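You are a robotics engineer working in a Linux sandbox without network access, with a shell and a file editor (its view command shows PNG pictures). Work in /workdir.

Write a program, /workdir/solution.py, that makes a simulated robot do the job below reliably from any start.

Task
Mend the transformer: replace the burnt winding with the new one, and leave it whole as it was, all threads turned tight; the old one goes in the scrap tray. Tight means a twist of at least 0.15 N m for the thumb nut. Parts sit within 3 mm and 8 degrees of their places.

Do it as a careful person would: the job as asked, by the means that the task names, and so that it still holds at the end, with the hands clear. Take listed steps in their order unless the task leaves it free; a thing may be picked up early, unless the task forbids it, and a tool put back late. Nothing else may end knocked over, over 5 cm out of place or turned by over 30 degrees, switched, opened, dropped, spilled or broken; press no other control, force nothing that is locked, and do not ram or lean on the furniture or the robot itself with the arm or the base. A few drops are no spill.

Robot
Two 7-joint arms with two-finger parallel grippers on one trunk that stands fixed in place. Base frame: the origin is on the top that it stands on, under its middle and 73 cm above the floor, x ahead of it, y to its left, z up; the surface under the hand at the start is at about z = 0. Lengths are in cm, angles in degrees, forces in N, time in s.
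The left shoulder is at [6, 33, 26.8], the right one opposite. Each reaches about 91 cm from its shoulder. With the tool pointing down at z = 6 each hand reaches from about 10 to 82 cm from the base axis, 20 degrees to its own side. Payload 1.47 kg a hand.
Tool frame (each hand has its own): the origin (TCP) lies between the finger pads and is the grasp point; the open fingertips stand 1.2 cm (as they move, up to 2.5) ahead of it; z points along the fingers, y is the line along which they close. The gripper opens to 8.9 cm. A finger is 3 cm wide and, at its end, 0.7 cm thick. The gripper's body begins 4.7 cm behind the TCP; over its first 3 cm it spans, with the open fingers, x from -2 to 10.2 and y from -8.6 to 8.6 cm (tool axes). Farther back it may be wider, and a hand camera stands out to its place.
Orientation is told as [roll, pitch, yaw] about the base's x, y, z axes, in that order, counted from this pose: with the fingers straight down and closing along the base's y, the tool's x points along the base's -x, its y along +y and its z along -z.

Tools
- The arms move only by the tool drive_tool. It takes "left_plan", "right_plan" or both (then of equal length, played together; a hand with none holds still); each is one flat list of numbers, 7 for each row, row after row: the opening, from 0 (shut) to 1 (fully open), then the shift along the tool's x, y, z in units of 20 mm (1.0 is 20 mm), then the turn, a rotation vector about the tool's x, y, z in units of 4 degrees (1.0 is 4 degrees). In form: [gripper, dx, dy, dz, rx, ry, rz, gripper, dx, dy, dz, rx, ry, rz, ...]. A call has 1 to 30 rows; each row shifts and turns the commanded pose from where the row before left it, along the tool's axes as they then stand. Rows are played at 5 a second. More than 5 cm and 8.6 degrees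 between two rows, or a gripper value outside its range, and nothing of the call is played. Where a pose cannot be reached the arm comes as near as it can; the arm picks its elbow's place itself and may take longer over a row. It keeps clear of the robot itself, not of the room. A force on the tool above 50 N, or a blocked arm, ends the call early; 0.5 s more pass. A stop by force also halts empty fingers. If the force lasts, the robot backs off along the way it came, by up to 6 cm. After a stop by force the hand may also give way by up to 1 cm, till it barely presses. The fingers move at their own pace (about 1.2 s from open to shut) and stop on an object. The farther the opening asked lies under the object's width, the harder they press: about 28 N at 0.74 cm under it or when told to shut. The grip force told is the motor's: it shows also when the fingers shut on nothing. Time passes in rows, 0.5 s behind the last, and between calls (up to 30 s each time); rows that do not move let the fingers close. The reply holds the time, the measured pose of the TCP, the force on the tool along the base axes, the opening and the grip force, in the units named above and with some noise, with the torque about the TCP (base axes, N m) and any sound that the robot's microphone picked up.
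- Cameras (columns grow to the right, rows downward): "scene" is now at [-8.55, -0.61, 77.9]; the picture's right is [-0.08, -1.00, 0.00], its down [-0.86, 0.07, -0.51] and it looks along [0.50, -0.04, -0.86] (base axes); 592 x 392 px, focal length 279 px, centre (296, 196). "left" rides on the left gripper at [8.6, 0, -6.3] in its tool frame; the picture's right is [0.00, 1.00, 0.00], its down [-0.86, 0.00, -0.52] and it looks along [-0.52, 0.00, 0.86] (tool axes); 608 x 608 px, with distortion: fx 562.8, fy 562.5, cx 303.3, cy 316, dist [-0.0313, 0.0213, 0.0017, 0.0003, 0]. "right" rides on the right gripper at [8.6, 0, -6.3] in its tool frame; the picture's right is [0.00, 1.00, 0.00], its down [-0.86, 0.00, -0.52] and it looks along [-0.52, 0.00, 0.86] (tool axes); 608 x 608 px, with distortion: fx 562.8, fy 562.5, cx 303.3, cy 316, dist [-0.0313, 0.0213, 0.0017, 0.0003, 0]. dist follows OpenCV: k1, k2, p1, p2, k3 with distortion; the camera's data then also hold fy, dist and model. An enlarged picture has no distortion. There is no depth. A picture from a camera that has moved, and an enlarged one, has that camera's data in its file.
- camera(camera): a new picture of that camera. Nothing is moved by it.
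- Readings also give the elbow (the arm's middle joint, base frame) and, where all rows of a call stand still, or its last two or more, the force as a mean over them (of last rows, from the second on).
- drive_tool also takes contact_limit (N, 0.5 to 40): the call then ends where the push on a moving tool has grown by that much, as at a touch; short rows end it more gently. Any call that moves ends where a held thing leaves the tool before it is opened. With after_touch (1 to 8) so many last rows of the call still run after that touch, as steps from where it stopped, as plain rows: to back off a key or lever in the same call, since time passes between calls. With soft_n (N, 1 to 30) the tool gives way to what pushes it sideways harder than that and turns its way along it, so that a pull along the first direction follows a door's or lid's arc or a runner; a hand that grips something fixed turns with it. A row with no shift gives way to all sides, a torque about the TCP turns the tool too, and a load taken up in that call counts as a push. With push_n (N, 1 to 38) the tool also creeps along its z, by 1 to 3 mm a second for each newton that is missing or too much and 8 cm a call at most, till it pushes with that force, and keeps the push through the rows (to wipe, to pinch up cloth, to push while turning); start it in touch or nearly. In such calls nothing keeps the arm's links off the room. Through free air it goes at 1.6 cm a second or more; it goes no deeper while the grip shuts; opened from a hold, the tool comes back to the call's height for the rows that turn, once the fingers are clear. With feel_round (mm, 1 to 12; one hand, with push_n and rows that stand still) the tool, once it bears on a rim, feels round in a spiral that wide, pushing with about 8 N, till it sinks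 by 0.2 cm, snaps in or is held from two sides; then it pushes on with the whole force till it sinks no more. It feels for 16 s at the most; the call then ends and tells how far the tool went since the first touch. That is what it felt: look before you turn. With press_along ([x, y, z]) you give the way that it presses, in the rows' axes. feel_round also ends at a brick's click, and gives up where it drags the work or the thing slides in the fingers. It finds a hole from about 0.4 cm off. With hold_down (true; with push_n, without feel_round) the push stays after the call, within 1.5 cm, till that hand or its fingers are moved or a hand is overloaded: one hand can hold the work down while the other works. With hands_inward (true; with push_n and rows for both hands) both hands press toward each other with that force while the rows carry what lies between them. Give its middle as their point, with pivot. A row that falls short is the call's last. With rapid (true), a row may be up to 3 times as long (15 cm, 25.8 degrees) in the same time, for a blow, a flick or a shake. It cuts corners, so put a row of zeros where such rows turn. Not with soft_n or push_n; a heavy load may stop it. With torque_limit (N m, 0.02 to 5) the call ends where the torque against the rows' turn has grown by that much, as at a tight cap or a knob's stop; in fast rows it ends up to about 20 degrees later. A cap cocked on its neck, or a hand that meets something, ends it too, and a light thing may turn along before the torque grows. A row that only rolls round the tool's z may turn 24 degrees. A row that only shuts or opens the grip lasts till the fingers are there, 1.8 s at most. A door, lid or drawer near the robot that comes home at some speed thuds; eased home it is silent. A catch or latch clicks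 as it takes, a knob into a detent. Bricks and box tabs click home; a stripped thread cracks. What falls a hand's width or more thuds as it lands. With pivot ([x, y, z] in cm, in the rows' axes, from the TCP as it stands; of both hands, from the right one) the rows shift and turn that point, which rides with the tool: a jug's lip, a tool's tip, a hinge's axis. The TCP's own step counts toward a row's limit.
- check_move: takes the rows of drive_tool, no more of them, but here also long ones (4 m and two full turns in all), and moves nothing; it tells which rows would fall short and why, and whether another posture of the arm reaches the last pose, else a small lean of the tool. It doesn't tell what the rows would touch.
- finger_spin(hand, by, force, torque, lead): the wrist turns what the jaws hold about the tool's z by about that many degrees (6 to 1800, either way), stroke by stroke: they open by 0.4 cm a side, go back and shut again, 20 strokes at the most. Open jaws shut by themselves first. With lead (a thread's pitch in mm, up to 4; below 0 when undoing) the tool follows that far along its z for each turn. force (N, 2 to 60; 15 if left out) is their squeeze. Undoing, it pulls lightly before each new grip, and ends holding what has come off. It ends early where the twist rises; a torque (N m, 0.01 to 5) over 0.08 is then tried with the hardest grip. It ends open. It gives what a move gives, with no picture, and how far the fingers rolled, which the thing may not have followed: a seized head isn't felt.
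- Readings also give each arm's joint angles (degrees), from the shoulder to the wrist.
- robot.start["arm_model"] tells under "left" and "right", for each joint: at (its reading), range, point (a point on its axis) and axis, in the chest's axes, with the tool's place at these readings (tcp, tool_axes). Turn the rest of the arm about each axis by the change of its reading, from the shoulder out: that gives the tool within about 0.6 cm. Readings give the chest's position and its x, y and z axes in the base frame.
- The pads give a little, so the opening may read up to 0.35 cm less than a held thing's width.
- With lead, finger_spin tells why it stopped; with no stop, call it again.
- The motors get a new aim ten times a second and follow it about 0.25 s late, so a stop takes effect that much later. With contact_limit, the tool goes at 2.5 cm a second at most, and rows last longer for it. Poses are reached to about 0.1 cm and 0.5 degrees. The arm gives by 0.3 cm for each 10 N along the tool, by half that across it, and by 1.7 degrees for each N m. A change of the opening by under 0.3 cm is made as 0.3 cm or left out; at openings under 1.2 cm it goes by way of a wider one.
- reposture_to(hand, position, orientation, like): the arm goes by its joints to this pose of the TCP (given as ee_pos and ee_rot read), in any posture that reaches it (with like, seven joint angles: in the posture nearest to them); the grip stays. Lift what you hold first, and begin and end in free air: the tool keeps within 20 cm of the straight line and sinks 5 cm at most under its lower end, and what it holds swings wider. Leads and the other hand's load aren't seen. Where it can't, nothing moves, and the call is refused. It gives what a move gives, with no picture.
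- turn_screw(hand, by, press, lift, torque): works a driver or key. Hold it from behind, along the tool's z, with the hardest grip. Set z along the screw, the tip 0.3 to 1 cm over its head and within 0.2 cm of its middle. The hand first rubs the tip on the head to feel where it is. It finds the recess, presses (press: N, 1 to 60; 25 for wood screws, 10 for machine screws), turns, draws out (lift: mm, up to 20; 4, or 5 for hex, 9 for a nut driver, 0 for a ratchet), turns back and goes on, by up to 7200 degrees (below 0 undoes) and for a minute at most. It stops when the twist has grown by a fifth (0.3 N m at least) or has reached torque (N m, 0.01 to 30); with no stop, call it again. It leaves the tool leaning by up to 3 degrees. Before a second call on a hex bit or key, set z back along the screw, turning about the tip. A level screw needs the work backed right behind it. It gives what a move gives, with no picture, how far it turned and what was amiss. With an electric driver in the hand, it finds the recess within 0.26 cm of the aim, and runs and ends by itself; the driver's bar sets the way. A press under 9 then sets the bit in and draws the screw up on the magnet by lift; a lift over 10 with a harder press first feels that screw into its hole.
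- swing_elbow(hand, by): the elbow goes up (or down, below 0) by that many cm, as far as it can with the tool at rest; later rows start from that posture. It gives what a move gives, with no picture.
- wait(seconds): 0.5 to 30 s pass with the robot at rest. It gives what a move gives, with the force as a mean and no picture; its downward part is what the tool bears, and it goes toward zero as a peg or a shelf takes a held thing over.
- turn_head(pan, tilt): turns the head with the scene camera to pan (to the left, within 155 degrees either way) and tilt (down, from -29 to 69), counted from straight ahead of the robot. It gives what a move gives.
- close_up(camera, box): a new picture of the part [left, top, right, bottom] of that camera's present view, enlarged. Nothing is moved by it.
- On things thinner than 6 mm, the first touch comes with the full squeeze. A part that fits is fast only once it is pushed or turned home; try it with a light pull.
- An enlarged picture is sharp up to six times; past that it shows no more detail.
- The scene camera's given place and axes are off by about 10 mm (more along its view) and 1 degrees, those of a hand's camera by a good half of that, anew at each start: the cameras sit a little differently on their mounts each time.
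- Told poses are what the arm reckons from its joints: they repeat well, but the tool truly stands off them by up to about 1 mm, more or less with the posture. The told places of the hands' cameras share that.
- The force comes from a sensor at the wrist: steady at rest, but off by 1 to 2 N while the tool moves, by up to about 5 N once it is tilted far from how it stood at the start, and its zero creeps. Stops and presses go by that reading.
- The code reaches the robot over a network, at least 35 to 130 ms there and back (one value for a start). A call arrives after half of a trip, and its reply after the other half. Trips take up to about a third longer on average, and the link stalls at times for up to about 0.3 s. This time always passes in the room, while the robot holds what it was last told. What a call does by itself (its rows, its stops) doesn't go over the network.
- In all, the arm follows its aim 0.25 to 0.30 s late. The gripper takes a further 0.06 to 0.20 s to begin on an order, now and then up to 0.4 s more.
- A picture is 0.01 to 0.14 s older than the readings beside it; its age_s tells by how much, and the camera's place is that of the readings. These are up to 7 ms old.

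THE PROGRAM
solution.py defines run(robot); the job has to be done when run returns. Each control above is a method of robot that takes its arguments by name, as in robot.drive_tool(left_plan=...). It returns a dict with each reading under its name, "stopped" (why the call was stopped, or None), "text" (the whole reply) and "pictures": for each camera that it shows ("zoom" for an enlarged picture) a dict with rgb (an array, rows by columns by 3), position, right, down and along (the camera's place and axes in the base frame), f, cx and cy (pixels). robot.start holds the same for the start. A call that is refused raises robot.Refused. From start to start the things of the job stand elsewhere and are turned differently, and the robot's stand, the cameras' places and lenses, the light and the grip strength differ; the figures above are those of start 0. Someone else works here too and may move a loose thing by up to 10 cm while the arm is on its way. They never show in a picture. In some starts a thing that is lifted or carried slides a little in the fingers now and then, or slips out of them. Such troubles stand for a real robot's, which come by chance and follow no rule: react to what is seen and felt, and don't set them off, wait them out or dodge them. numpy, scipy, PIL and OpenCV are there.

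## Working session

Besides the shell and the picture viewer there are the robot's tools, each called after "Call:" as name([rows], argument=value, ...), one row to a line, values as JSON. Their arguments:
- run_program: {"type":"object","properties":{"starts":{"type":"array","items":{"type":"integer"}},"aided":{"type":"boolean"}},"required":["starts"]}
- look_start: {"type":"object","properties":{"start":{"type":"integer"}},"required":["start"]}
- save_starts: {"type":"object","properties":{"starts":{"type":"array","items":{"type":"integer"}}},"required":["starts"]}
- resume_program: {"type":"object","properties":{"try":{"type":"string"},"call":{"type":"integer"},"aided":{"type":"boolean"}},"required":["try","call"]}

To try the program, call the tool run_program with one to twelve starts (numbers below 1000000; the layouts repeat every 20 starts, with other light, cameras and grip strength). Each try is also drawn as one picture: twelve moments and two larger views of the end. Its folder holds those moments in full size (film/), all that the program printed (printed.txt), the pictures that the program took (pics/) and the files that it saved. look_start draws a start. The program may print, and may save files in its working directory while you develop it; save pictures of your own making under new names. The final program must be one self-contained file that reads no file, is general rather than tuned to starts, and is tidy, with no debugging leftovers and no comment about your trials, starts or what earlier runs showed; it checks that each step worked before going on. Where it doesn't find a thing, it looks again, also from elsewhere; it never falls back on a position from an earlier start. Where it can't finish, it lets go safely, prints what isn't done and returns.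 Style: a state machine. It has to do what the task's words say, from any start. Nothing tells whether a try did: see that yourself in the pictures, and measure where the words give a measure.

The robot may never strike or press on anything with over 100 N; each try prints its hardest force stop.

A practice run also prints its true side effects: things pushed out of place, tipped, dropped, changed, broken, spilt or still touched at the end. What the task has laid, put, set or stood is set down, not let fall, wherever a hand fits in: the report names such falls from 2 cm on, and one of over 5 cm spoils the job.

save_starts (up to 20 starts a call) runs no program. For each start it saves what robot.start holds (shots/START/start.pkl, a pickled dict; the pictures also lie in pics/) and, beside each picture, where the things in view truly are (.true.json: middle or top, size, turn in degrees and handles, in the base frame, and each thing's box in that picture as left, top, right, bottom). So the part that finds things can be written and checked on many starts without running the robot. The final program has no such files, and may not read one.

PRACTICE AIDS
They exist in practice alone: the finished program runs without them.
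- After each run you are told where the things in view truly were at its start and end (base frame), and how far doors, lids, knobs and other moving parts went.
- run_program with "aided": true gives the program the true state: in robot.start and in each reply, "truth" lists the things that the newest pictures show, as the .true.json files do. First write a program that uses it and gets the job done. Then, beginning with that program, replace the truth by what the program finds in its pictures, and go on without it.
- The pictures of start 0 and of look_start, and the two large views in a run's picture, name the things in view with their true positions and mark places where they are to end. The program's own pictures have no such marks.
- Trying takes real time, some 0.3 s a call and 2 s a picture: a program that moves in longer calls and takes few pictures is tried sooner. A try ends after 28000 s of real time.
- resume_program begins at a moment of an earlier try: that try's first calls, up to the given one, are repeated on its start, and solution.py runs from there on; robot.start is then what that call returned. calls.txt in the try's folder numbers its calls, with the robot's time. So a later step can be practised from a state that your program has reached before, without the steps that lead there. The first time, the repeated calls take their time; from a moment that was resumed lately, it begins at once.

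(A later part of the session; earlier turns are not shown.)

View /tmp/m1.png

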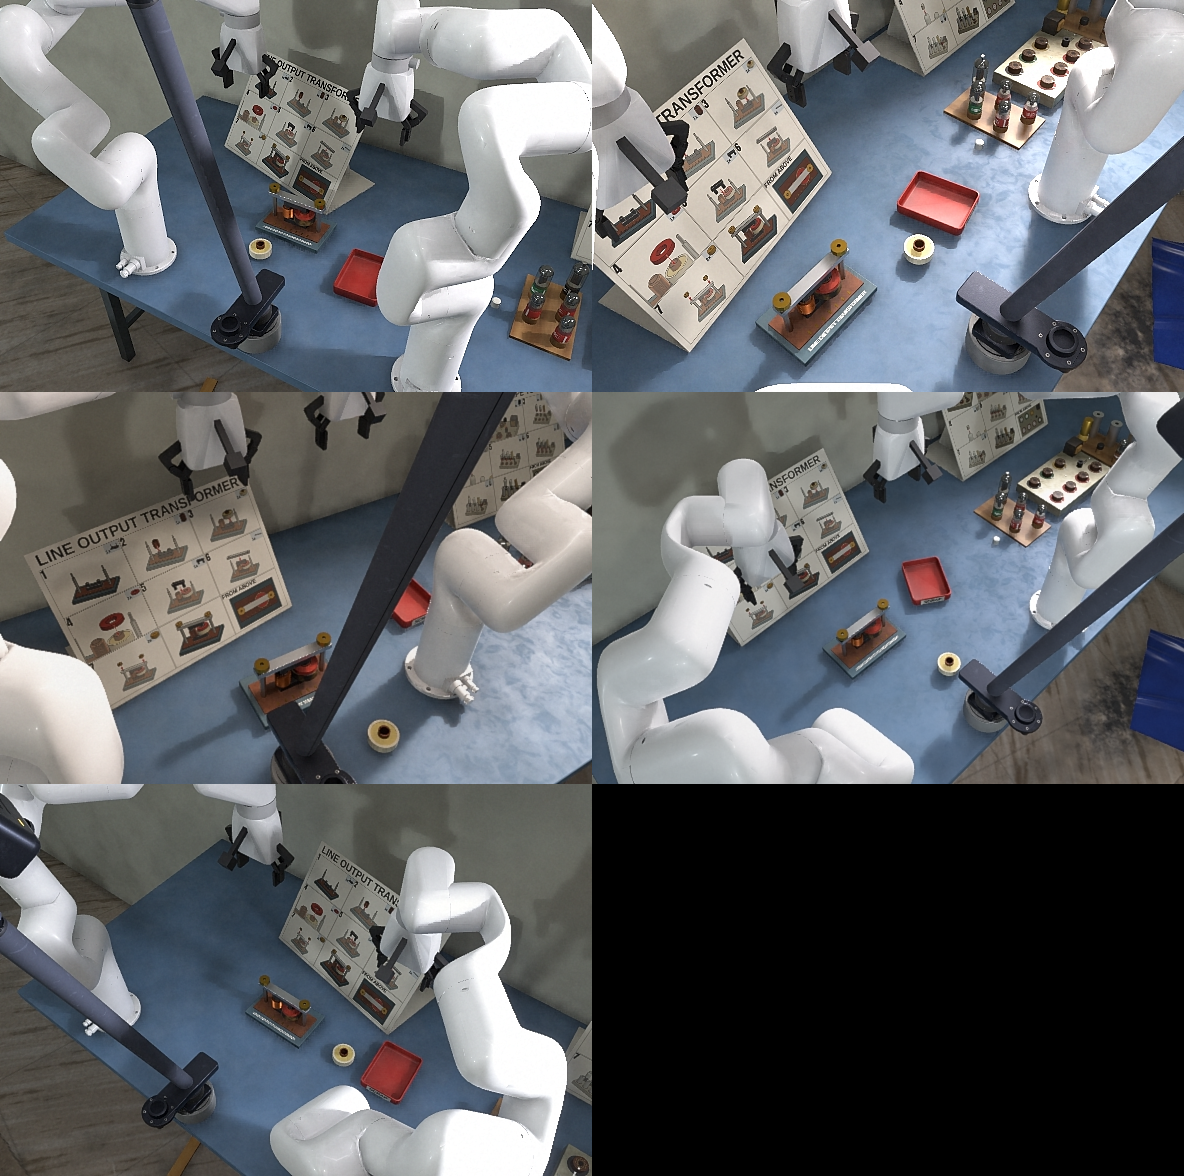

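View /tmp/m2.png

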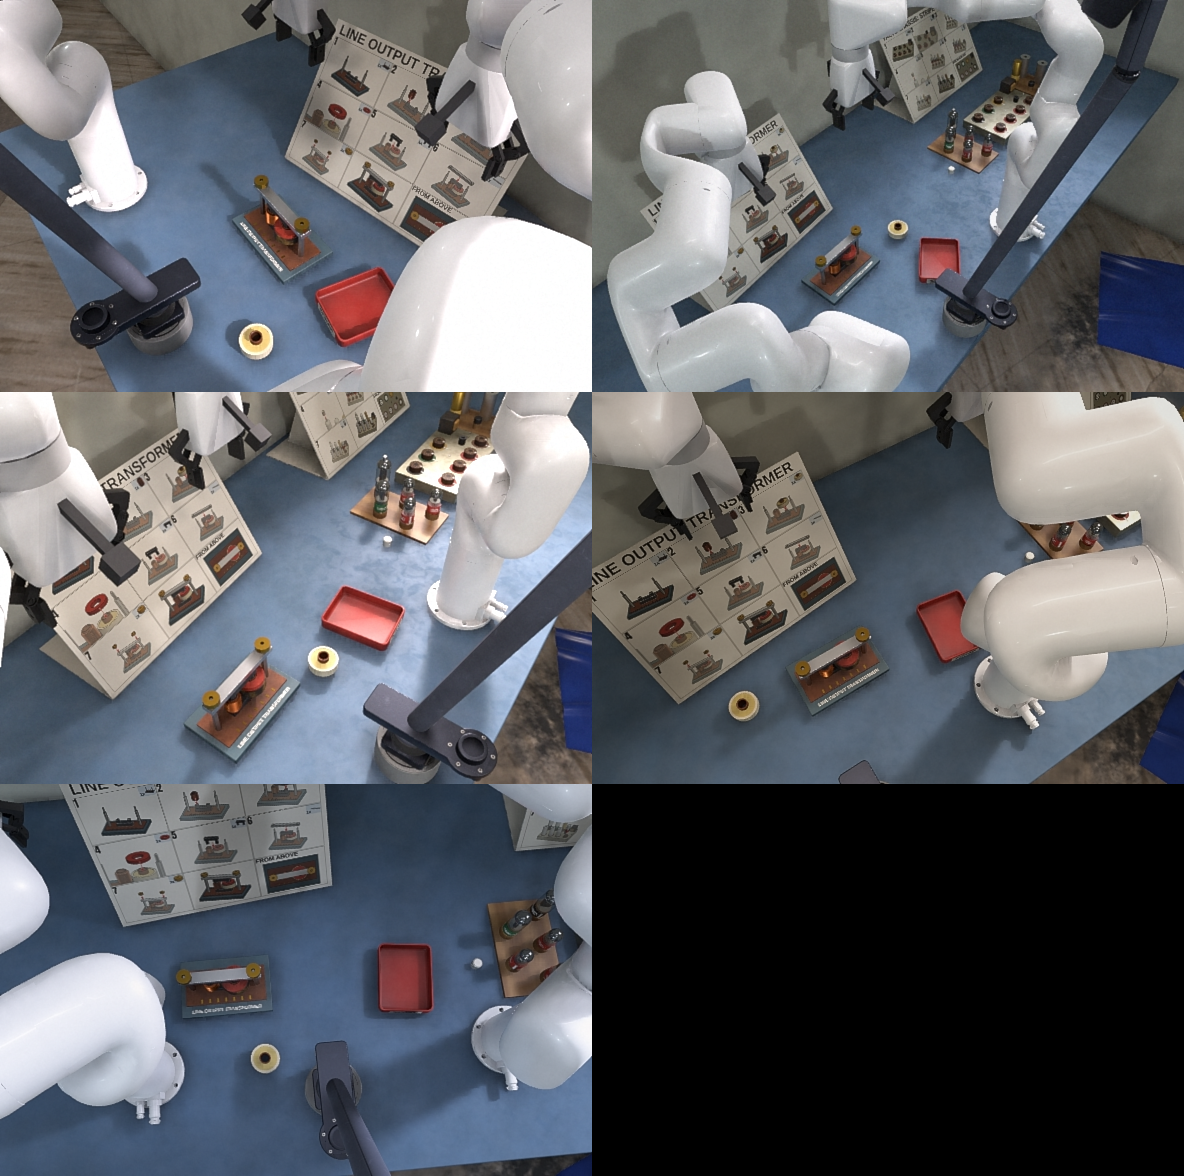

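View /tmp/m3.png

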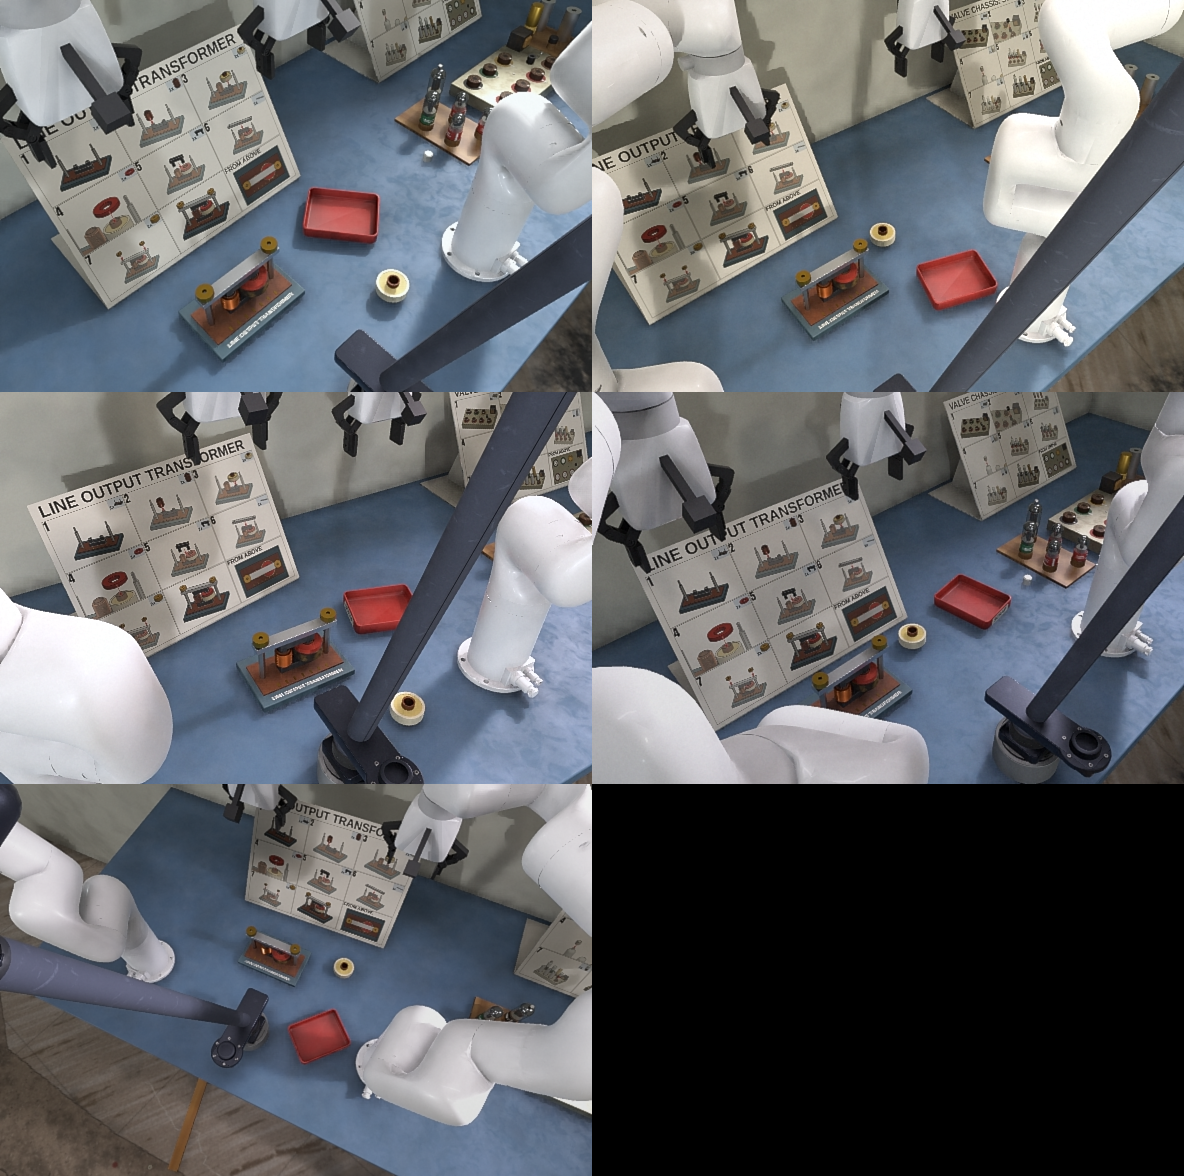

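```bash
cd /workdir; cat > solution.py <<'EOF'
import numpy as np
from PIL import Image
def run(robot):
    print([a for a in dir(robot) if not a.startswith('_')])
    s=robot.start
    print(s.keys())
    for t in s['truth']['things'] if isinstance(s['truth'],dict) else s['truth']: print(t)
    for k,box in enumerate([[20,90,300,320],[30,130,160,260],[130,100,290,240],[50,190,180,320],[150,180,300,290],[230,230,340,330]]):
        r=robot.close_up(camera='scene',box=box)
        print(r['text'])
        print({a:(b if a!='rgb' else b.shape) for a,b in r['pictures']['zoom'].items()})
EOF
```

```text
(no output)
```

Call:
run_program(starts=[7], aided=true)

```text
start 7: the program ran to its end; ended at 0 s after 6 calls; force stops 0; side effects: none; picture: runs/002_start7/film.png
truly, at the start (base frame, cm): copper coil middle [15.8, -4.8, 5.1], turned -90.0 degrees; new winding middle [-0.7, -15.0, 1.7], turned 103.0 degrees; red insulating collar middle [15.8, -9.2, 6.3], turned -90.0 degrees; upper ferrite core middle [15.8, -7.0, 6.8], turned -90.0 degrees; clamp bar middle [15.8, -7.0, 9.1], turned -90.0 degrees; thumb nut middle [15.8, -1.0, 10.3], turned -90.0 degrees; thumb nut middle [15.8, -13.0, 10.3], turned -90.0 degrees; burnt winding middle [15.8, -9.2, 5.1], turned -90.0 degrees; scrap top [24.0, -38.7, 0.4], turned -90.0 degrees; leaflet middle [40.0, 5.5, 13.3], turned -80.0 degrees; scrap tray middle [24.0, -38.7, 1.3], turned -90.0 degrees; transformer frame middle [15.8, -7.0, 5.3], turned -90.0 degrees; green valve middle [21.6, -62.0, 5.4], turned -45.0 degrees
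truly, at the end (base frame, cm): copper coil middle [15.8, -4.8, 5.1], turned -90.0 degrees; new winding middle [-0.7, -15.0, 1.7], turned 103.0 degrees; red insulating collar middle [15.8, -9.2, 6.3], turned -90.0 degrees; upper ferrite core middle [15.8, -7.0, 6.8], turned -90.0 degrees; clamp bar middle [15.8, -7.0, 9.1], turned -90.0 degrees; thumb nut middle [15.8, -1.0, 10.3], turned -90.0 degrees; thumb nut middle [15.8, -13.0, 10.3], turned -90.0 degrees; burnt winding middle [15.8, -9.2, 5.1], turned -90.0 degrees; scrap top [24.0, -38.7, 0.4], turned -90.0 degrees; leaflet middle [40.0, 5.5, 13.3], turned -80.0 degrees; scrap tray middle [24.0, -38.7, 1.3], turned -90.0 degrees; transformer frame middle [15.8, -7.0, 5.3], turned -90.0 degrees; green valve middle [21.6, -62.0, 5.4], turned -45.0 degrees
size': [5.2, 5.2, 3.4], 'yaw': -90.0, 'tilt': 0, 'foot_top_z': [3.4, 6.8]}
{'name': 'scrap', 'top': [24.0, -38.7, 0.4], 'size': [9.4, 12.4], 'yaw': -90.0}
{'name': 'leaflet', 'centre': [40.0, 5.5, 13.3], 'size': [42.0, 19.3, 26.5], 'yaw': -80.0, 'tilt': 0, 'foot_top_z': [0.0, 26.5]}
{'name': 'scrap tray', 'centre': [24.0, -38.7, 1.3], 'size': [10.0, 13.0, 2.5], 'yaw': -90.0, 'tilt': 0, 'foot_top_z': [0.0, 2.5]}
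{'name': 'transformer frame', 'centre': [15.8, -7.0, 5.3], 'size': [17.0, 11.0, 10.6], 'yaw': -90.0, 'tilt': 0, 'foot_top_z': [0.0, 10.6]}
{'name': 'green valve', 'centre': [21.6, -62.0, 5.4], 'size': [3.0, 3.0, 8.7], 'yaw': -45.0, 'tilt': 0, 'foot_top_z': [1.0, 9.7]}
1.70 times; it has an f, cx and cy of its own
{'position': array([-31.48,  19.7 ,  76.74]), 'right': array([-0.4912, -0.871 ,  0.    ]), 'down': array([-0.6046,  0.341 , -0.7199]), 'along': array([ 0.627 , -0.3536, -0.6941]), 'f': 853.7, 'cx': 504.5, 'cy': 180.7, 'age_s': 0.038, 'rgb': (392, 592, 3)}
3.02 times; it has an f, cx and cy of its own
{'position': array([-31.48,  19.7 ,  76.74]), 'right': array([-0.4912, -0.871 ,  0.    ]), 'down': array([-0.6046,  0.341 , -0.7199]), 'along': array([ 0.627 , -0.3536, -0.6941]), 'f': 1510.4, 'cx': 892.6, 'cy': 199.0, 'age_s': 0.032, 'rgb': (392, 592, 3)}
2.80 times; it has an f, cx and cy of its own
{'position': array([-31.48,  19.7 ,  76.74]), 'right': array([-0.4912, -0.871 ,  0.    ]), 'down': array([-0.6046,  0.341 , -0.7199]), 'along': array([ 0.627 , -0.3536, -0.6941]), 'f': 1402.5, 'cx': 536.8, 'cy': 268.8, 'age_s': 0.025, 'rgb': (392, 592, 3)}
3.02 times; it has an f, cx and cy of its own
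{'position': array([-31.48,  19.7 ,  76.74]), 'right': array([-0.4912, -0.871 ,  0.    ]), 'down': array([-0.6046,  0.341 , -0.7199]), 'along': array([ 0.627 , -0.3536, -0.6941]), 'f': 1510.4, 'cx': 841.8, 'cy': 18.1, 'age_s': 0.019, 'rgb': (392, 592, 3)}
3.56 times; it has an f, cx and cy of its own
{'position': array([-31.48,  19.7 ,  76.74]), 'right': array([-0.4912, -0.871 ,  0.    ]), 'down': array([-0.6046,  0.341 , -0.7199]), 'along': array([ 0.627 , -0.3536, -0.6941]), 'f': 1785.0, 'cx': 549.0, 'cy': 57.0, 'age_s': 0.023, 'rgb': (392, 592, 3)}
3.92 times; it has an f, cx and cy of its own
{'position': array([-31.48,  19.7 ,  76.74]), 'right': array([-0.4912, -0.871 ,  0.    ]), 'down': array([-0.6046,  0.341 , -0.7199]), 'along': array([ 0.627 , -0.3536, -0.6941]), 'f': 1963.5, 'cx': 339.1, 'cy': -133.3, 'age_s': 0.026, 'rgb': (392, 592, 3)}
```

```bash
cd /workdir; ls -R runs/002_start7 | head -60; head -c 2500 runs/002_start7/printed.txt; cat runs/002_start7/calls.txt; python3 -c "
from PIL import Image
import glob
fs=sorted(glob.glob('runs/002_start7/pics/*zoom*.png'))
W=Image.new('RGB',(592*2,392*3))
for j,f in enumerate(fs[:6]): W.paste(Image.open(f),((j%2)*592,(j//2)*392))
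W.save('/tmp/z.png')
"
```

```text
runs/002_start7:
calls.txt
film
film.png
pics
printed.txt
solution.py

runs/002_start7/film:
00_0s.png
01_0s.png
02_0s.png
03_0s.png
04_0s.png
05_0s.png
06_0s.png
07_0s.png
08_0s.png
09_0s.png
10_0s.png
11_0s.png

runs/002_start7/pics:
000_left.json
000_left.png
000_right.json
000_right.png
000_scene.json
000_scene.png
001_zoom.json
001_zoom.png
002_zoom.json
002_zoom.png
003_zoom.json
003_zoom.png
004_zoom.json
004_zoom.png
005_zoom.json
005_zoom.png
006_zoom.json
006_zoom.png
['Refused', 'start']
dict_keys(['stopped', 'text', 'clock', 'left_ee_pos', 'left_ee_rot', 'left_wrist_force', 'left_moment', 'left_grip_width', 'left_grip_force', 'left_joint angles', 'left_elbow', 'right_ee_pos', 'right_ee_rot', 'right_wrist_force', 'right_moment', 'right_grip_width', 'right_grip_force', 'right_joint angles', 'right_elbow', 'chest position', 'chest axes', 'truth', 'pictures', 'arm_model'])
{'name': 'copper coil', 'centre': [15.8, -4.8, 5.1], 'size': [2.8, 2.8, 3.4], 'yaw': -90.0, 'tilt': 0, 'foot_top_z': [3.4, 6.8]}
{'name': 'new winding', 'centre': [-0.7, -15.0, 1.7], 'size': [5.2, 5.2, 3.4], 'yaw': 103.0, 'tilt': 0, 'foot_top_z': [0.0, 3.4]}
{'name': 'red insulating collar', 'centre': [15.8, -9.2, 6.3], 'size': [4.8, 4.8, 0.8], 'yaw': -90.0, 'tilt': 0, 'foot_top_z': [5.9, 6.7]}
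{'name': 'upper ferrite core', 'centre': [15.8, -7.0, 6.8], 'size': [6.2, 1.8, 3.6], 'yaw': -90.0, 'tilt': 0, 'foot_top_z': [5.0, 8.6]}
{'name': 'clamp bar', 'centre': [15.8, -7.0, 9.1], 'size': [14.4, 2.0, 1.0], 'yaw': -90.0, 'tilt': 0, 'foot_top_z': [8.6, 9.6]}
{'name': 'thumb nut', 'centre': [15.8, -1.0, 10.3], 'size': [2.6, 2.6, 1.4], 'yaw': -90.0, 'tilt': 0, 'foot_top_z': [9.6, 11.0]}
{'name': 'thumb nut', 'centre': [15.8, -13.0, 10.3], 'size': [2.6, 2.6, 1.4], 'yaw': -90.0, 'tilt': 0, 'foot_top_z': [9.6, 11.0]}
{'name': 'burnt winding', 'centre': [15.8, -9.2, 5.1], 'size': [5.2, 5.2, 3.4], 'yaw': -90.0, 'tilt': 0, 'foot_top_z': [3.4, 6.8]}
{'name': 'scrap', 'top': [24.0, -38.7, 0.4], 'size': [9.4, 12.4], 'yaw': -90.0}
{'name': 'leaflet', 'centre': [40.0, 5.5, 13.3], 'size': [42.0, 19.3, 26.5], 'yaw': -80.0, 'tilt': 0, 'foot_top_z': [0.0, 26.5]}
{'name': 'scrap tray', 'centre': [24.0, -38.7, 1.3], 'size': [10.0, 13.0, 2.5], 'yaw': -90.0, 'tilt': 0, 'foot_top_z': [0.0, 2.5]}
{'name': 'transformer frame', 'centre': [15.8, -7.0, 5.3], 'size': [17.0, 11.0, 10.6], 'yaw': -90.0, 'tilt': 0, 'foot_top_z': [0.0, 10.6]}
{'name': 'green valve', 'centre': [21.6, -62.0, 5.4], 'size': [3.0, 3.0, 8.7], 'yaw': -45.0, 'tilt': 0, 'foot_top_z': [1.0, 9.7]}
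1.70 times; it has an f, cx and cy of its own
{'position': array([-31.48,  19.7 ,  76.74]), 'right': array([-0.4912, -0.871 ,  0.    ]), 'down': array([-0.6046,  0.341 , -0.7199]), 'along': array([ 0.627 , -0.3536, -0.6941]), 'f': 853.7, 'cx': 504.5, 'cy': 180.7, 'age_s': 0.038, 'rgb': (392, 592, 3)}
3.02 times; it has an f, cx and cy of its own
{'position': array([-31.48,  19.7 ,  76.74]), 'right': array([-0.4912, -0.871 , 1 0.1 s close_up
2 0.1 s close_up
3 0.2 s close_up
4 0.2 s close_up
5 0.3 s close_up
6 0.4 s close_up
```

View /tmp/z.png

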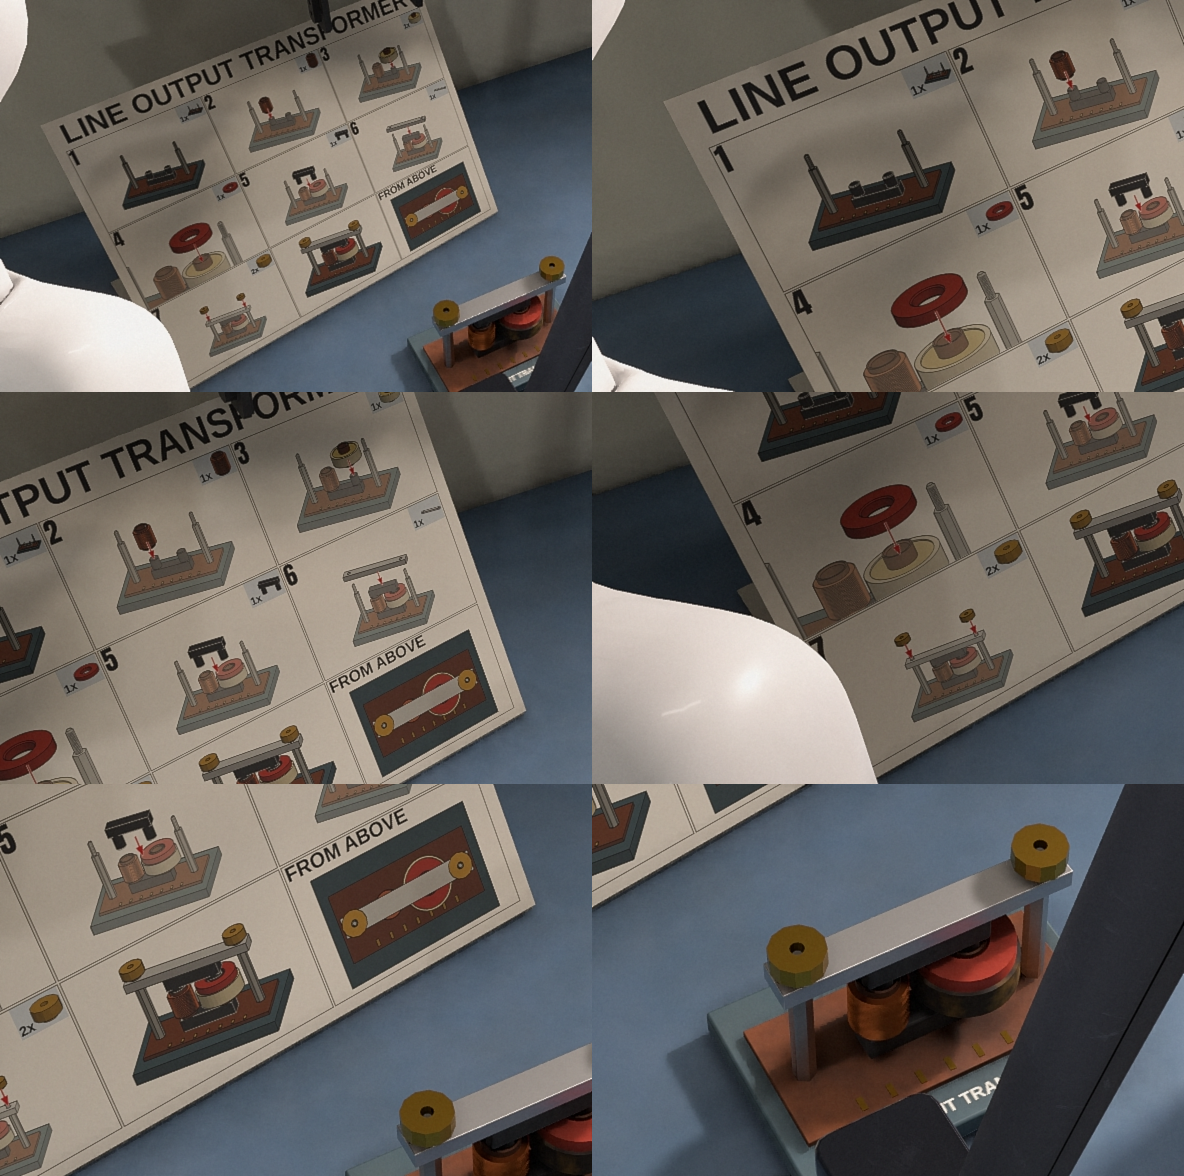

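```bash
mkdir -p /workdir/dev && cd /workdir && cat > dev/base.py <<'EOF'
import math, time, pickle
import cv2
import numpy as np
from scipy.spatial.transform import Rotation as Rot
DOWN = np.diag([-1.0, 1.0, -1.0])
def rmat(rpy): return Rot.from_euler('xyz', rpy, degrees=True).as_matrix() @ DOWN
def down(yaw): return rmat([0,0,yaw])
def short(r,h):
    return f"t={r['clock']} p={r[h+'_ee_pos']} r={r[h+'_ee_rot']} F={r[h+'_wrist_force']} M={r[h+'_moment']} w={r[h+'_grip_width']} g={r[h+'_grip_force']} stop={r['stopped']}"
def extra(r):
    keys=('clock','left_','right_','chest','head pan')
    return ' | '.join(l for l in r['text'].split('\n') if not l.startswith(keys))
class Arm:
    def __init__(s, robot, hand):
        s.robot, s.h = robot, hand
        s.r = robot.start
        s.g = 1.0 if s.r[hand+'_grip_width']>8.7 else s.r[hand+'_grip_width']/8.9
    @property
    def p(s): return np.array(s.r[s.h+'_ee_pos'])
    @property
    def R(s): return rmat(s.r[s.h+'_ee_rot'])
    def rows(s, p, R=None, g=None, step=4.0, turn=8.0):
        R = s.R if R is None else R
        g = s.g if g is None else g
        d = np.array(p)-s.p
        rv = Rot.from_matrix(s.R.T@R).as_rotvec()
        n = max(1, math.ceil(np.linalg.norm(d)/step), math.ceil(np.degrees(np.linalg.norm(rv))/turn))
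        out=[]; C=s.R
        for i in range(n):
            out.append([g,*(C.T@d/n/2),*(np.degrees(rv)/n/4)])
            C=C@Rot.from_rotvec(rv/n).as_matrix()
        return out
    def play(s, rows, **kw):
        for i in range(0,len(rows),30):
            t=time.time()
            s.r=s.robot.drive_tool(**{s.h+'_plan':[float(v) for r in rows[i:i+30] for v in r]},**kw)
            print('drive',short(s.r,s.h),extra(s.r),list(s.r.get('pictures',{})),'%.1fs'%(time.time()-t))
        s.g=rows[-1][0]
        return s.r
    def move(s,p,R=None,g=None,step=4.0,turn=8.0,**kw): return s.play(s.rows(p,R,g,step,turn),**kw)
    def grip(s,w,n=1): return s.play([[min(1,max(0,w/8.9)),0,0,0,0,0,0]]*n)
    def call(s,name,**kw):
        t=time.time()
        r=getattr(s.robot,name)(**kw)
        if s.h+'_ee_pos' in r: s.r=r
        print(name,kw,short(s.r,s.h),extra(r),list(r.get('pictures',{})),'%.1fs'%(time.time()-t))
        return r
def truth(r,name): return [t for t in r['truth'] if t['name']==name]
EOF
cat > dev/e1.py <<'EOF'
def run(robot):
    a=Arm(robot,'right'); l=Arm(robot,'left')
    c=np.array(truth(robot.start,'clamp bar')[0]['centre']); c[2]=0
    l.move([30,40,36])
    r=robot.check_move(right_plan=[float(v) for r in a.rows(c+[0,0,30],down(90)) for v in r]); print(r)
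    a.move(c+[0,0,30],down(90),g=1.0)
    print(a.r['right_joint angles'])
    a.call('camera',camera='right')
    a.move(c+[0,0,20],down(90))
    a.call('camera',camera='right')
    a.move(c+[0,-4,15],down(90))
    a.call('camera',camera='right')
    a.move(c+[-5,0,14],down(0))
    print(a.r['right_joint angles'])
    a.call('camera',camera='right')
    a.call('close_up',camera='right',box=[150,150,450,450])
    print(a.r['text'])
EOF
cat dev/base.py dev/e1.py > solution.py
```

```text
(no output)
```

Call:
run_program(starts=[1], aided=true)

```text
start 1: the program ran to its end; ended at 12 s after 11 calls; force stops 0; side effects: none; picture: runs/003_start1/film.png
truly, at the start (base frame, cm): copper coil middle [30.8, 5.2, 5.1], turned -90.0 degrees; new winding middle [26.9, 16.8, 1.7], turned 74.0 degrees; red insulating collar middle [30.8, 0.8, 6.3], turned -90.0 degrees; upper ferrite core middle [30.8, 3.0, 6.8], turned -90.0 degrees; clamp bar middle [30.8, 3.0, 9.1], turned -90.0 degrees; thumb nut middle [30.8, 9.0, 10.3], turned -90.0 degrees; thumb nut middle [30.8, -3.0, 10.3], turned -90.0 degrees; burnt winding middle [30.8, 0.8, 5.1], turned -90.0 degrees; scrap top [29.0, -17.7, 0.4], turned 170.0 degrees; transformer frame middle [30.8, 3.0, 5.3], turned -90.0 degrees; leaflet middle [55.4, -5.5, 13.3], turned -89.0 degrees; scrap tray middle [29.0, -17.7, 1.3], turned 170.0 degrees
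truly, at the end (base frame, cm): copper coil middle [30.8, 5.2, 5.1], turned -90.0 degrees; new winding middle [26.9, 16.8, 1.7], turned 74.0 degrees; red insulating collar middle [30.8, 0.8, 6.3], turned -90.0 degrees; upper ferrite core middle [30.8, 3.0, 6.8], turned -90.0 degrees; clamp bar middle [30.8, 3.0, 9.1], turned -90.0 degrees; thumb nut middle [30.8, 9.0, 10.3], turned -90.0 degrees; thumb nut middle [30.8, -3.0, 10.3], turned -90.0 degrees; burnt winding middle [30.8, 0.8, 5.1], turned -90.0 degrees; scrap top [29.0, -17.7, 0.4], turned 170.0 degrees; transformer frame middle [30.8, 3.0, 5.3], turned -90.0 degrees; scrap tray middle [29.0, -17.7, 1.3], turned 170.0 degrees; leaflet middle [55.4, -5.5, 13.3], turned -89.0 degrees
 'foot_top_z': [0.0, 10.6]}], 'pictures': {}}
drive t=6.2 p=[30.8, 3.01, 30.01] r=[0.2, 0.1, 90.0] F=[0.1, -0.2, 0.4] M=[0.03, 0.01, 0.0] w=8.88 g=0.0 stop=None right joints allow a turn about the tool's z of: [360.0, -10.0] [] 0.7s
[154.6, -54.2, -66.0, 109.6, -48.0, 96.7, -175.4]
camera {'camera': 'right'} t=6.2 p=[30.8, 3.01, 30.01] r=[0.2, 0.1, 90.0] F=[0.1, -0.2, 0.4] M=[0.03, 0.01, 0.0] w=8.88 g=0.0 stop=None taken ['right'] 0.8s
drive t=7.5 p=[30.77, 3.02, 20.06] r=[-0.3, 0.0, 90.0] F=[0.3, 0.4, 0.6] M=[-0.06, 0.04, 0.0] w=8.88 g=0.0 stop=None right joints allow a turn about the tool's z of: [360.0, -10.0] [] 0.3s
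camera {'camera': 'right'} t=7.5 p=[30.77, 3.02, 20.06] r=[-0.3, 0.0, 90.0] F=[0.3, 0.4, 0.6] M=[-0.06, 0.04, 0.0] w=8.88 g=0.0 stop=None taken ['right'] 0.5s
drive t=8.5 p=[30.84, -1.01, 14.92] r=[0.0, -0.3, 89.9] F=[0.4, 0.0, -0.3] M=[-0.01, 0.06, 0.0] w=8.88 g=0.0 stop=None right joints allow a turn about the tool's z of: [360.0, -10.0] [] 0.2s
camera {'camera': 'right'} t=8.5 p=[30.84, -1.01, 14.92] r=[0.0, -0.3, 89.9] F=[0.4, 0.0, -0.3] M=[-0.01, 0.06, 0.0] w=8.88 g=0.0 stop=None taken ['right'] 0.4s
drive t=11.6 p=[25.79, 3.02, 13.95] r=[-0.5, 0.1, 0.1] F=[0.4, 0.1, 0.8] M=[-0.01, 0.06, 0.0] w=8.88 g=0.2 stop=None right joints allow a turn about the tool's z of: [290.0, -100.0] [] 0.6s
[150.7, -42.6, -81.9, 133.1, -47.8, 64.8, -82.8]
camera {'camera': 'right'} t=11.6 p=[25.79, 3.02, 13.95] r=[-0.5, 0.1, 0.1] F=[0.4, 0.1, 0.8] M=[-0.01, 0.06, 0.0] w=8.88 g=0.2 stop=None taken ['right'] 0.5s
close_up {'camera': 'right', 'box': [150, 150, 450, 450]} t=11.6 p=[25.79, 3.02, 13.95] r=[-0.5, 0.1, 0.1] F=[0.4, 0.1, 0.8] M=[-0.01, 0.06, 0.0] w=8.88 g=0.2 stop=None 2.02 times; it has an f, cx and cy of its own ['zoom'] 0.4s
clock: 11.6
left_ee_pos: [30.07, 39.94, 35.98]
left_ee_rot: [0.0, 0.0, 0.1]
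left_wrist_force: [0.1, 0.0, 0.2]
left_moment: [-0.01, 0.02, 0.0]
left_grip_width: 8.88
left_grip_force: 0.1
left_joint angles: [44.2, -57.6, -30.6, 129.4, -26.2, 102.7, -159.6]
left_elbow: [-8.1, 50.49, 46.29]
right_ee_pos: [25.79, 3.02, 13.95]
right_ee_rot: [-0.5, 0.1, 0.1]
right_wrist_force: [0.4, 0.1, 0.8]
right_moment: [-0.01, 0.06, 0.0]
right_grip_width: 8.88
right_grip_force: 0.2
right_joint angles: [150.7, -42.6, -81.9, 133.1, -47.8, 64.8, -82.8]
right_elbow: [25.3, -37.9, 48.92]
right joints allow a turn about the tool's z of: [290.0, -100.0]
chest position: [0.01, 0.0, 26.81]
chest axes: [[1.0, 0.0, 0.0], [0.0, 1.0, 0.0], [0.0, 0.0, 1.0]]
```

```bash
cd /workdir; head -c 1500 runs/003_start1/printed.txt; cat > dev/mont.py <<'EOF'
import sys,glob
from PIL import Image
def mont(fs,out,cols=2,size=None):
    ims=[Image.open(f).convert('RGB') for f in fs]
    if size: ims=[i.resize((size,int(i.height*size/i.width)),Image.LANCZOS) for i in ims]
    w=max(i.width for i in ims);h=max(i.height for i in ims)
    W=Image.new('RGB',(w*cols,h*((len(ims)+cols-1)//cols)))
    for j,i in enumerate(ims): W.paste(i,((j%cols)*w,(j//cols)*h))
    W.save(out)
if __name__=='__main__':
    cols=int(sys.argv[1]); size=int(sys.argv[2])
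    mont(sys.argv[3:],'/tmp/z.png',cols,size or None)
EOF
ls runs/003_start1/pics; python3 dev/mont.py 2 0 runs/003_start1/pics/00[1-4]_*.png
```

```text
drive t=3.0 p=[30.07, 39.94, 35.98] r=[0.0, 0.0, 0.1] F=[0.3, -0.1, 0.1] M=[0.02, 0.05, 0.0] w=8.88 g=0.1 stop=None left joints allow a turn about the tool's z of: [80.0, -360.0] [] 0.6s
{'stopped': None, 'text': 'every row is in reach', 'every row is in reach': '', 'truth': [{'name': 'copper coil', 'centre': [30.8, 5.2, 5.1], 'size': [2.8, 2.8, 3.4], 'yaw': -90.0, 'tilt': 0, 'foot_top_z': [3.4, 6.8]}, {'name': 'new winding', 'centre': [26.9, 16.8, 1.7], 'size': [5.2, 5.2, 3.4], 'yaw': 74.0, 'tilt': 0, 'foot_top_z': [0.0, 3.4]}, {'name': 'red insulating collar', 'centre': [30.8, 0.8, 6.3], 'size': [4.8, 4.8, 0.8], 'yaw': -90.0, 'tilt': 0, 'foot_top_z': [5.9, 6.7]}, {'name': 'upper ferrite core', 'centre': [30.8, 3.0, 6.8], 'size': [6.2, 1.8, 3.6], 'yaw': -90.0, 'tilt': 0, 'foot_top_z': [5.0, 8.6]}, {'name': 'clamp bar', 'centre': [30.8, 3.0, 9.1], 'size': [14.4, 2.0, 1.0], 'yaw': -90.0, 'tilt': 0, 'foot_top_z': [8.6, 9.6]}, {'name': 'thumb nut', 'centre': [30.8, 9.0, 10.3], 'size': [2.6, 2.6, 1.4], 'yaw': -90.0, 'tilt': 0, 'foot_top_z': [9.6, 11.0]}, {'name': 'thumb nut', 'centre': [30.8, -3.0, 10.3], 'size': [2.6, 2.6, 1.4], 'yaw': -90.0, 'tilt': 0, 'foot_top_z': [9.6, 11.0]}, {'name': 'burnt winding', 'centre': [30.8, 0.8, 5.1], 'size': [5.2, 5.2, 3.4], 'yaw': -90.0, 'tilt': 0, 'foot_top_z': [3.4, 6.8]}, {'name': 'scrap', 'top': [29.0, -17.7, 0.4], 'size': [9.4, 12.4], 'yaw': 170.0}, {'name': 'leaflet', 'centre': [55.4, -5.5, 13.3], 'size': [42.0, 19.3, 26.5], 'yaw': -89.0,000_left.json
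000_left.png
000_right.json
000_right.png
000_scene.json
000_scene.png
005_right.json
005_right.png
007_right.json
007_right.png
009_right.json
009_right.png
012_right.json
012_right.png
013_zoom.json
013_zoom.pngTraceback (most recent call last):
  File "/workdir/dev/mont.py", line 12, in <module>
    mont(sys.argv[3:],'/tmp/z.png',cols,size or None)
    ~~~~^^^^^^^^^^^^^^^^^^^^^^^^^^^^^^^^^^^^^^^^^^^^^
  File "/workdir/dev/mont.py", line 4, in mont
    ims=[Image.open(f).convert('RGB') for f in fs]
         ~~~~~~~~~~^^^
    fp = builtins.open(filename, "rb")
FileNotFoundError: [Errno 2] No such file or directory: 'runs/003_start1/pics/00[1-4]_*.png'
```

View /tmp/z.png

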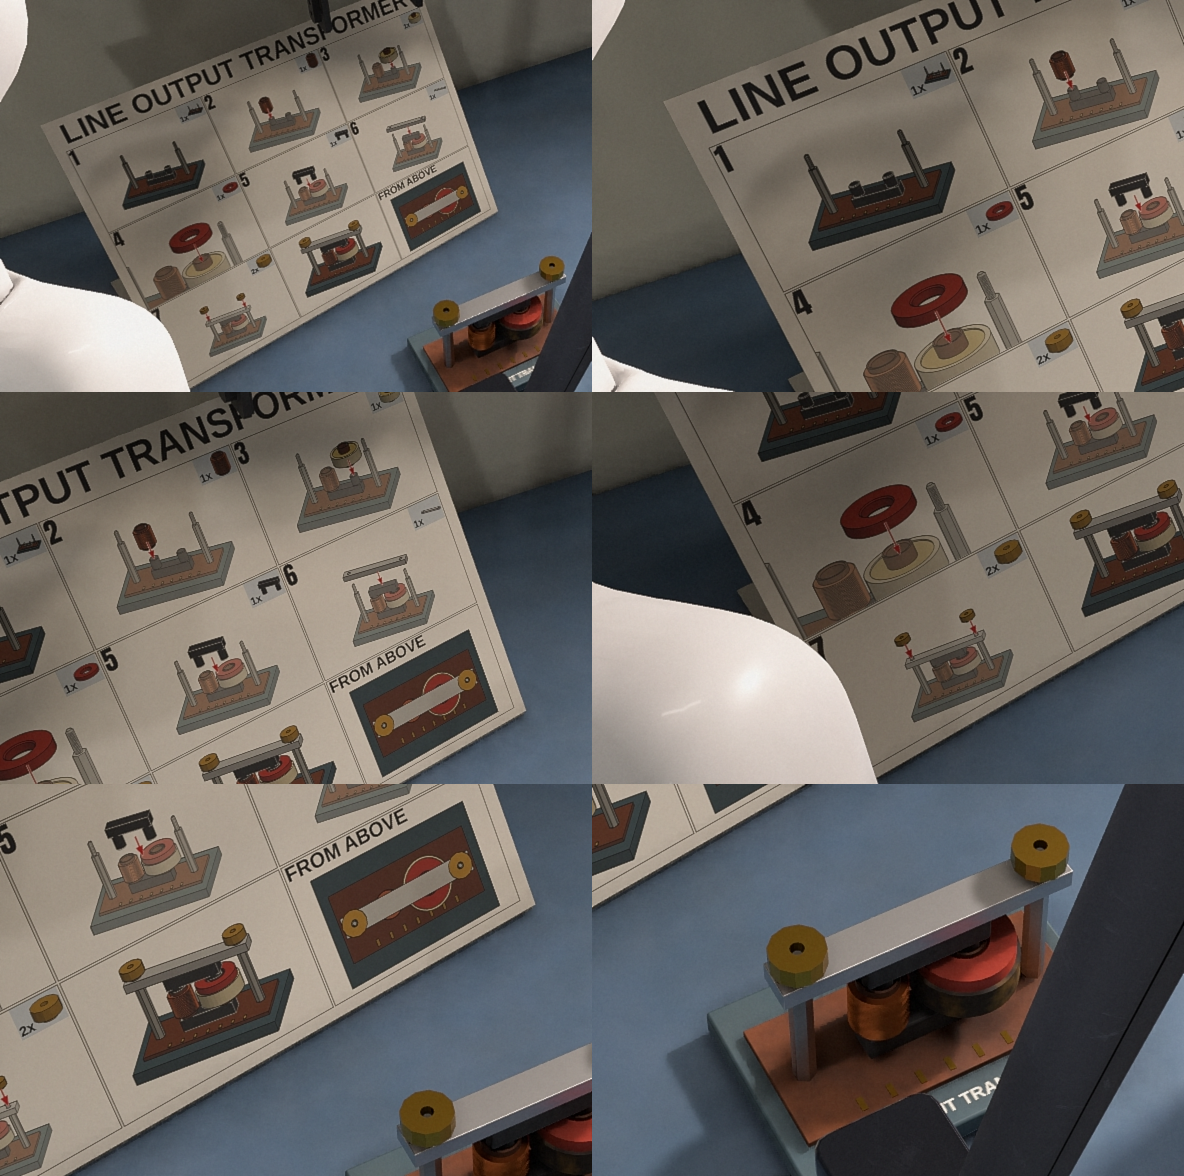

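```bash
cd /workdir; python3 dev/mont.py 2 0 runs/003_start1/pics/0{05,07,09,12}_*.png
```

```text
(no output)
```

View /tmp/z.png

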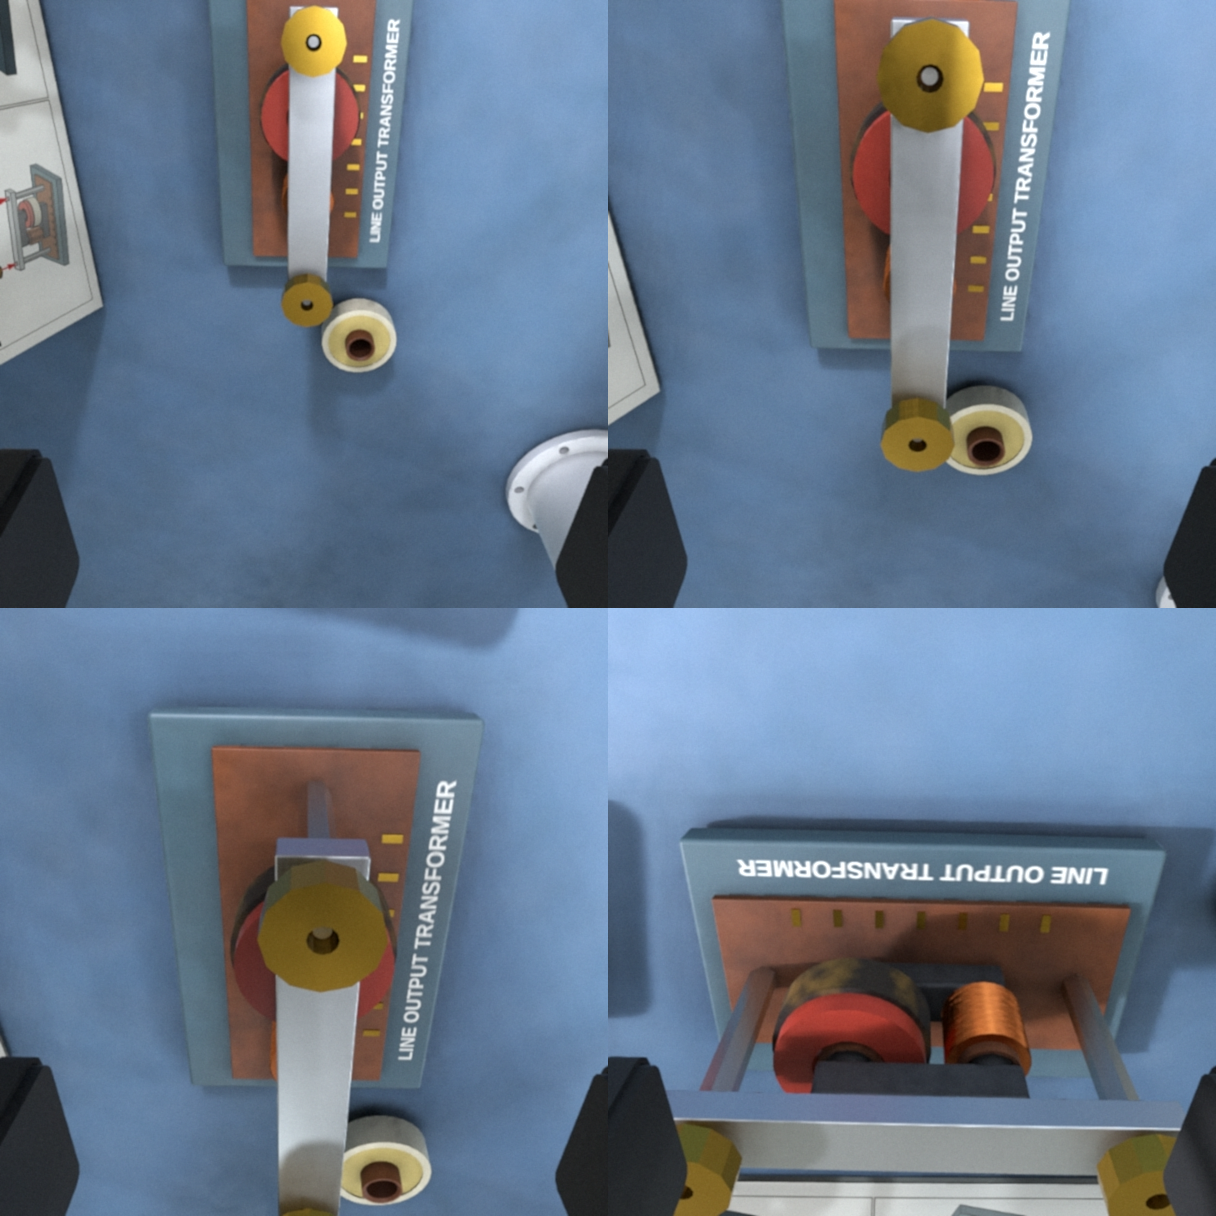

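```bash
cd /workdir && cat > dev/base.py <<'EOF'
import math, time, pickle
import cv2
import numpy as np
from scipy.spatial.transform import Rotation as Rot
DOWN = np.diag([-1.0, 1.0, -1.0])
def rmat(rpy): return Rot.from_euler('xyz', rpy, degrees=True).as_matrix() @ DOWN
def down(yaw): return rmat([0,0,yaw])
def tip(w): return 1.2+math.sqrt(5.5**2-(w/2-0.9)**2)-4.204
def short(r,h):
    return f"t={r['clock']} p={r[h+'_ee_pos']} r={r[h+'_ee_rot']} F={r[h+'_wrist_force']} M={r[h+'_moment']} w={r[h+'_grip_width']} g={r[h+'_grip_force']} {r['stopped'] or ''}".replace(', ',',')
def extra(r):
    keys=('clock','left_','right_','chest','head pan','right joints','left joints','taken')
    return ' | '.join(l for l in r['text'].split('\n') if not l.startswith(keys))
class Arm:
    def __init__(s, robot, hand):
        s.robot, s.h = robot, hand
        s.r = robot.start
        s.g = 1.0 if s.r[hand+'_grip_width']>8.7 else s.r[hand+'_grip_width']/8.9
        s.sync()
    def sync(s):
        s.p=np.array(s.r[s.h+'_ee_pos']); s.R=rmat(s.r[s.h+'_ee_rot'])
    def rows(s, p, R=None, g=None, step=4.0, turn=8.0):
        R = s.R if R is None else R
        g = s.g if g is None else g
        d = np.array(p)-s.p
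        rv = Rot.from_matrix(s.R.T@R).as_rotvec()
        n = max(1, math.ceil(np.linalg.norm(d)/step), math.ceil(np.degrees(np.linalg.norm(rv))/turn))
        out=[]; C=s.R
        for i in range(n):
            out.append([g,*(C.T@d/n/2),*(np.degrees(rv)/n/4)])
            C=C@Rot.from_rotvec(rv/n).as_matrix()
        return out
    def play(s, rows, **kw):
        for i in range(0,len(rows),30):
            s.r=s.robot.drive_tool(**{s.h+'_plan':[float(v) for r in rows[i:i+30] for v in r]},**kw)
            for r in rows[i:i+30]:
                s.p=s.p+s.R@np.array(r[1:4])*2; s.R=s.R@Rot.from_rotvec(np.array(r[4:])*4,degrees=True).as_matrix()
            print('D',np.round(s.p,2),kw or '',short(s.r,s.h),extra(s.r))
            if s.r['stopped'] or 'push_n' in kw or 'soft_n' in kw: s.sync()
        s.g=rows[-1][0]
        return s.r
    def move(s,p,R=None,w=None,step=4.0,turn=8.0,rest=0,**kw):
        g=None if w is None else min(1,w/8.9)
        rows=s.rows(p,R,g,step,turn)
        return s.play(rows+[[rows[-1][0],0,0,0,0,0,0]]*rest,**kw)
    def grip(s,w,n=1): return s.play([[min(1,max(0,w/8.9)),0,0,0,0,0,0]]*n)
    def call(s,name,**kw):
        r=getattr(s.robot,name)(**kw)
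        if s.h+'_ee_pos' in r: s.r=r
        if name not in ('camera','close_up'): print(name,kw,short(s.r,s.h),extra(r))
        if name in ('finger_spin','reposture_to'): s.sync()
        return r
    def pic(s): return s.call('camera',camera=s.h)
def truth(r,name): return [t for t in r['truth'] if t['name']==name]
def show(r,*names):
    for n in names: print('   T',n,[(t['centre'],t['yaw'],t['tilt']) for t in truth(r,n)])
EOF
cat > dev/e2.py <<'EOF'
def run(robot):
    a=Arm(robot,'right'); l=Arm(robot,'left')
    c=np.array(truth(robot.start,'clamp bar')[0]['centre']); c[2]=0
    l.move([30,40,36])
    a.move(c+[0,0,30],down(45),w=4)
    a.call('wait',seconds=1)
    a.move(c+[0,-6,15],down(45),rest=3)
    a.pic()
    a.move(c+[0,-6,12.3],rest=2)
    a.pic()
    a.grip(2.0)
    r=a.pic(); show(r,'thumb nut')
    for k in range(3):
        r=a.call('finger_spin',hand='right',by=-360,lead=-1.0,force=30)
        r=a.pic(); show(r,'thumb nut')
EOF
cat dev/base.py dev/e2.py > solution.py
```

```text
(no output)
```

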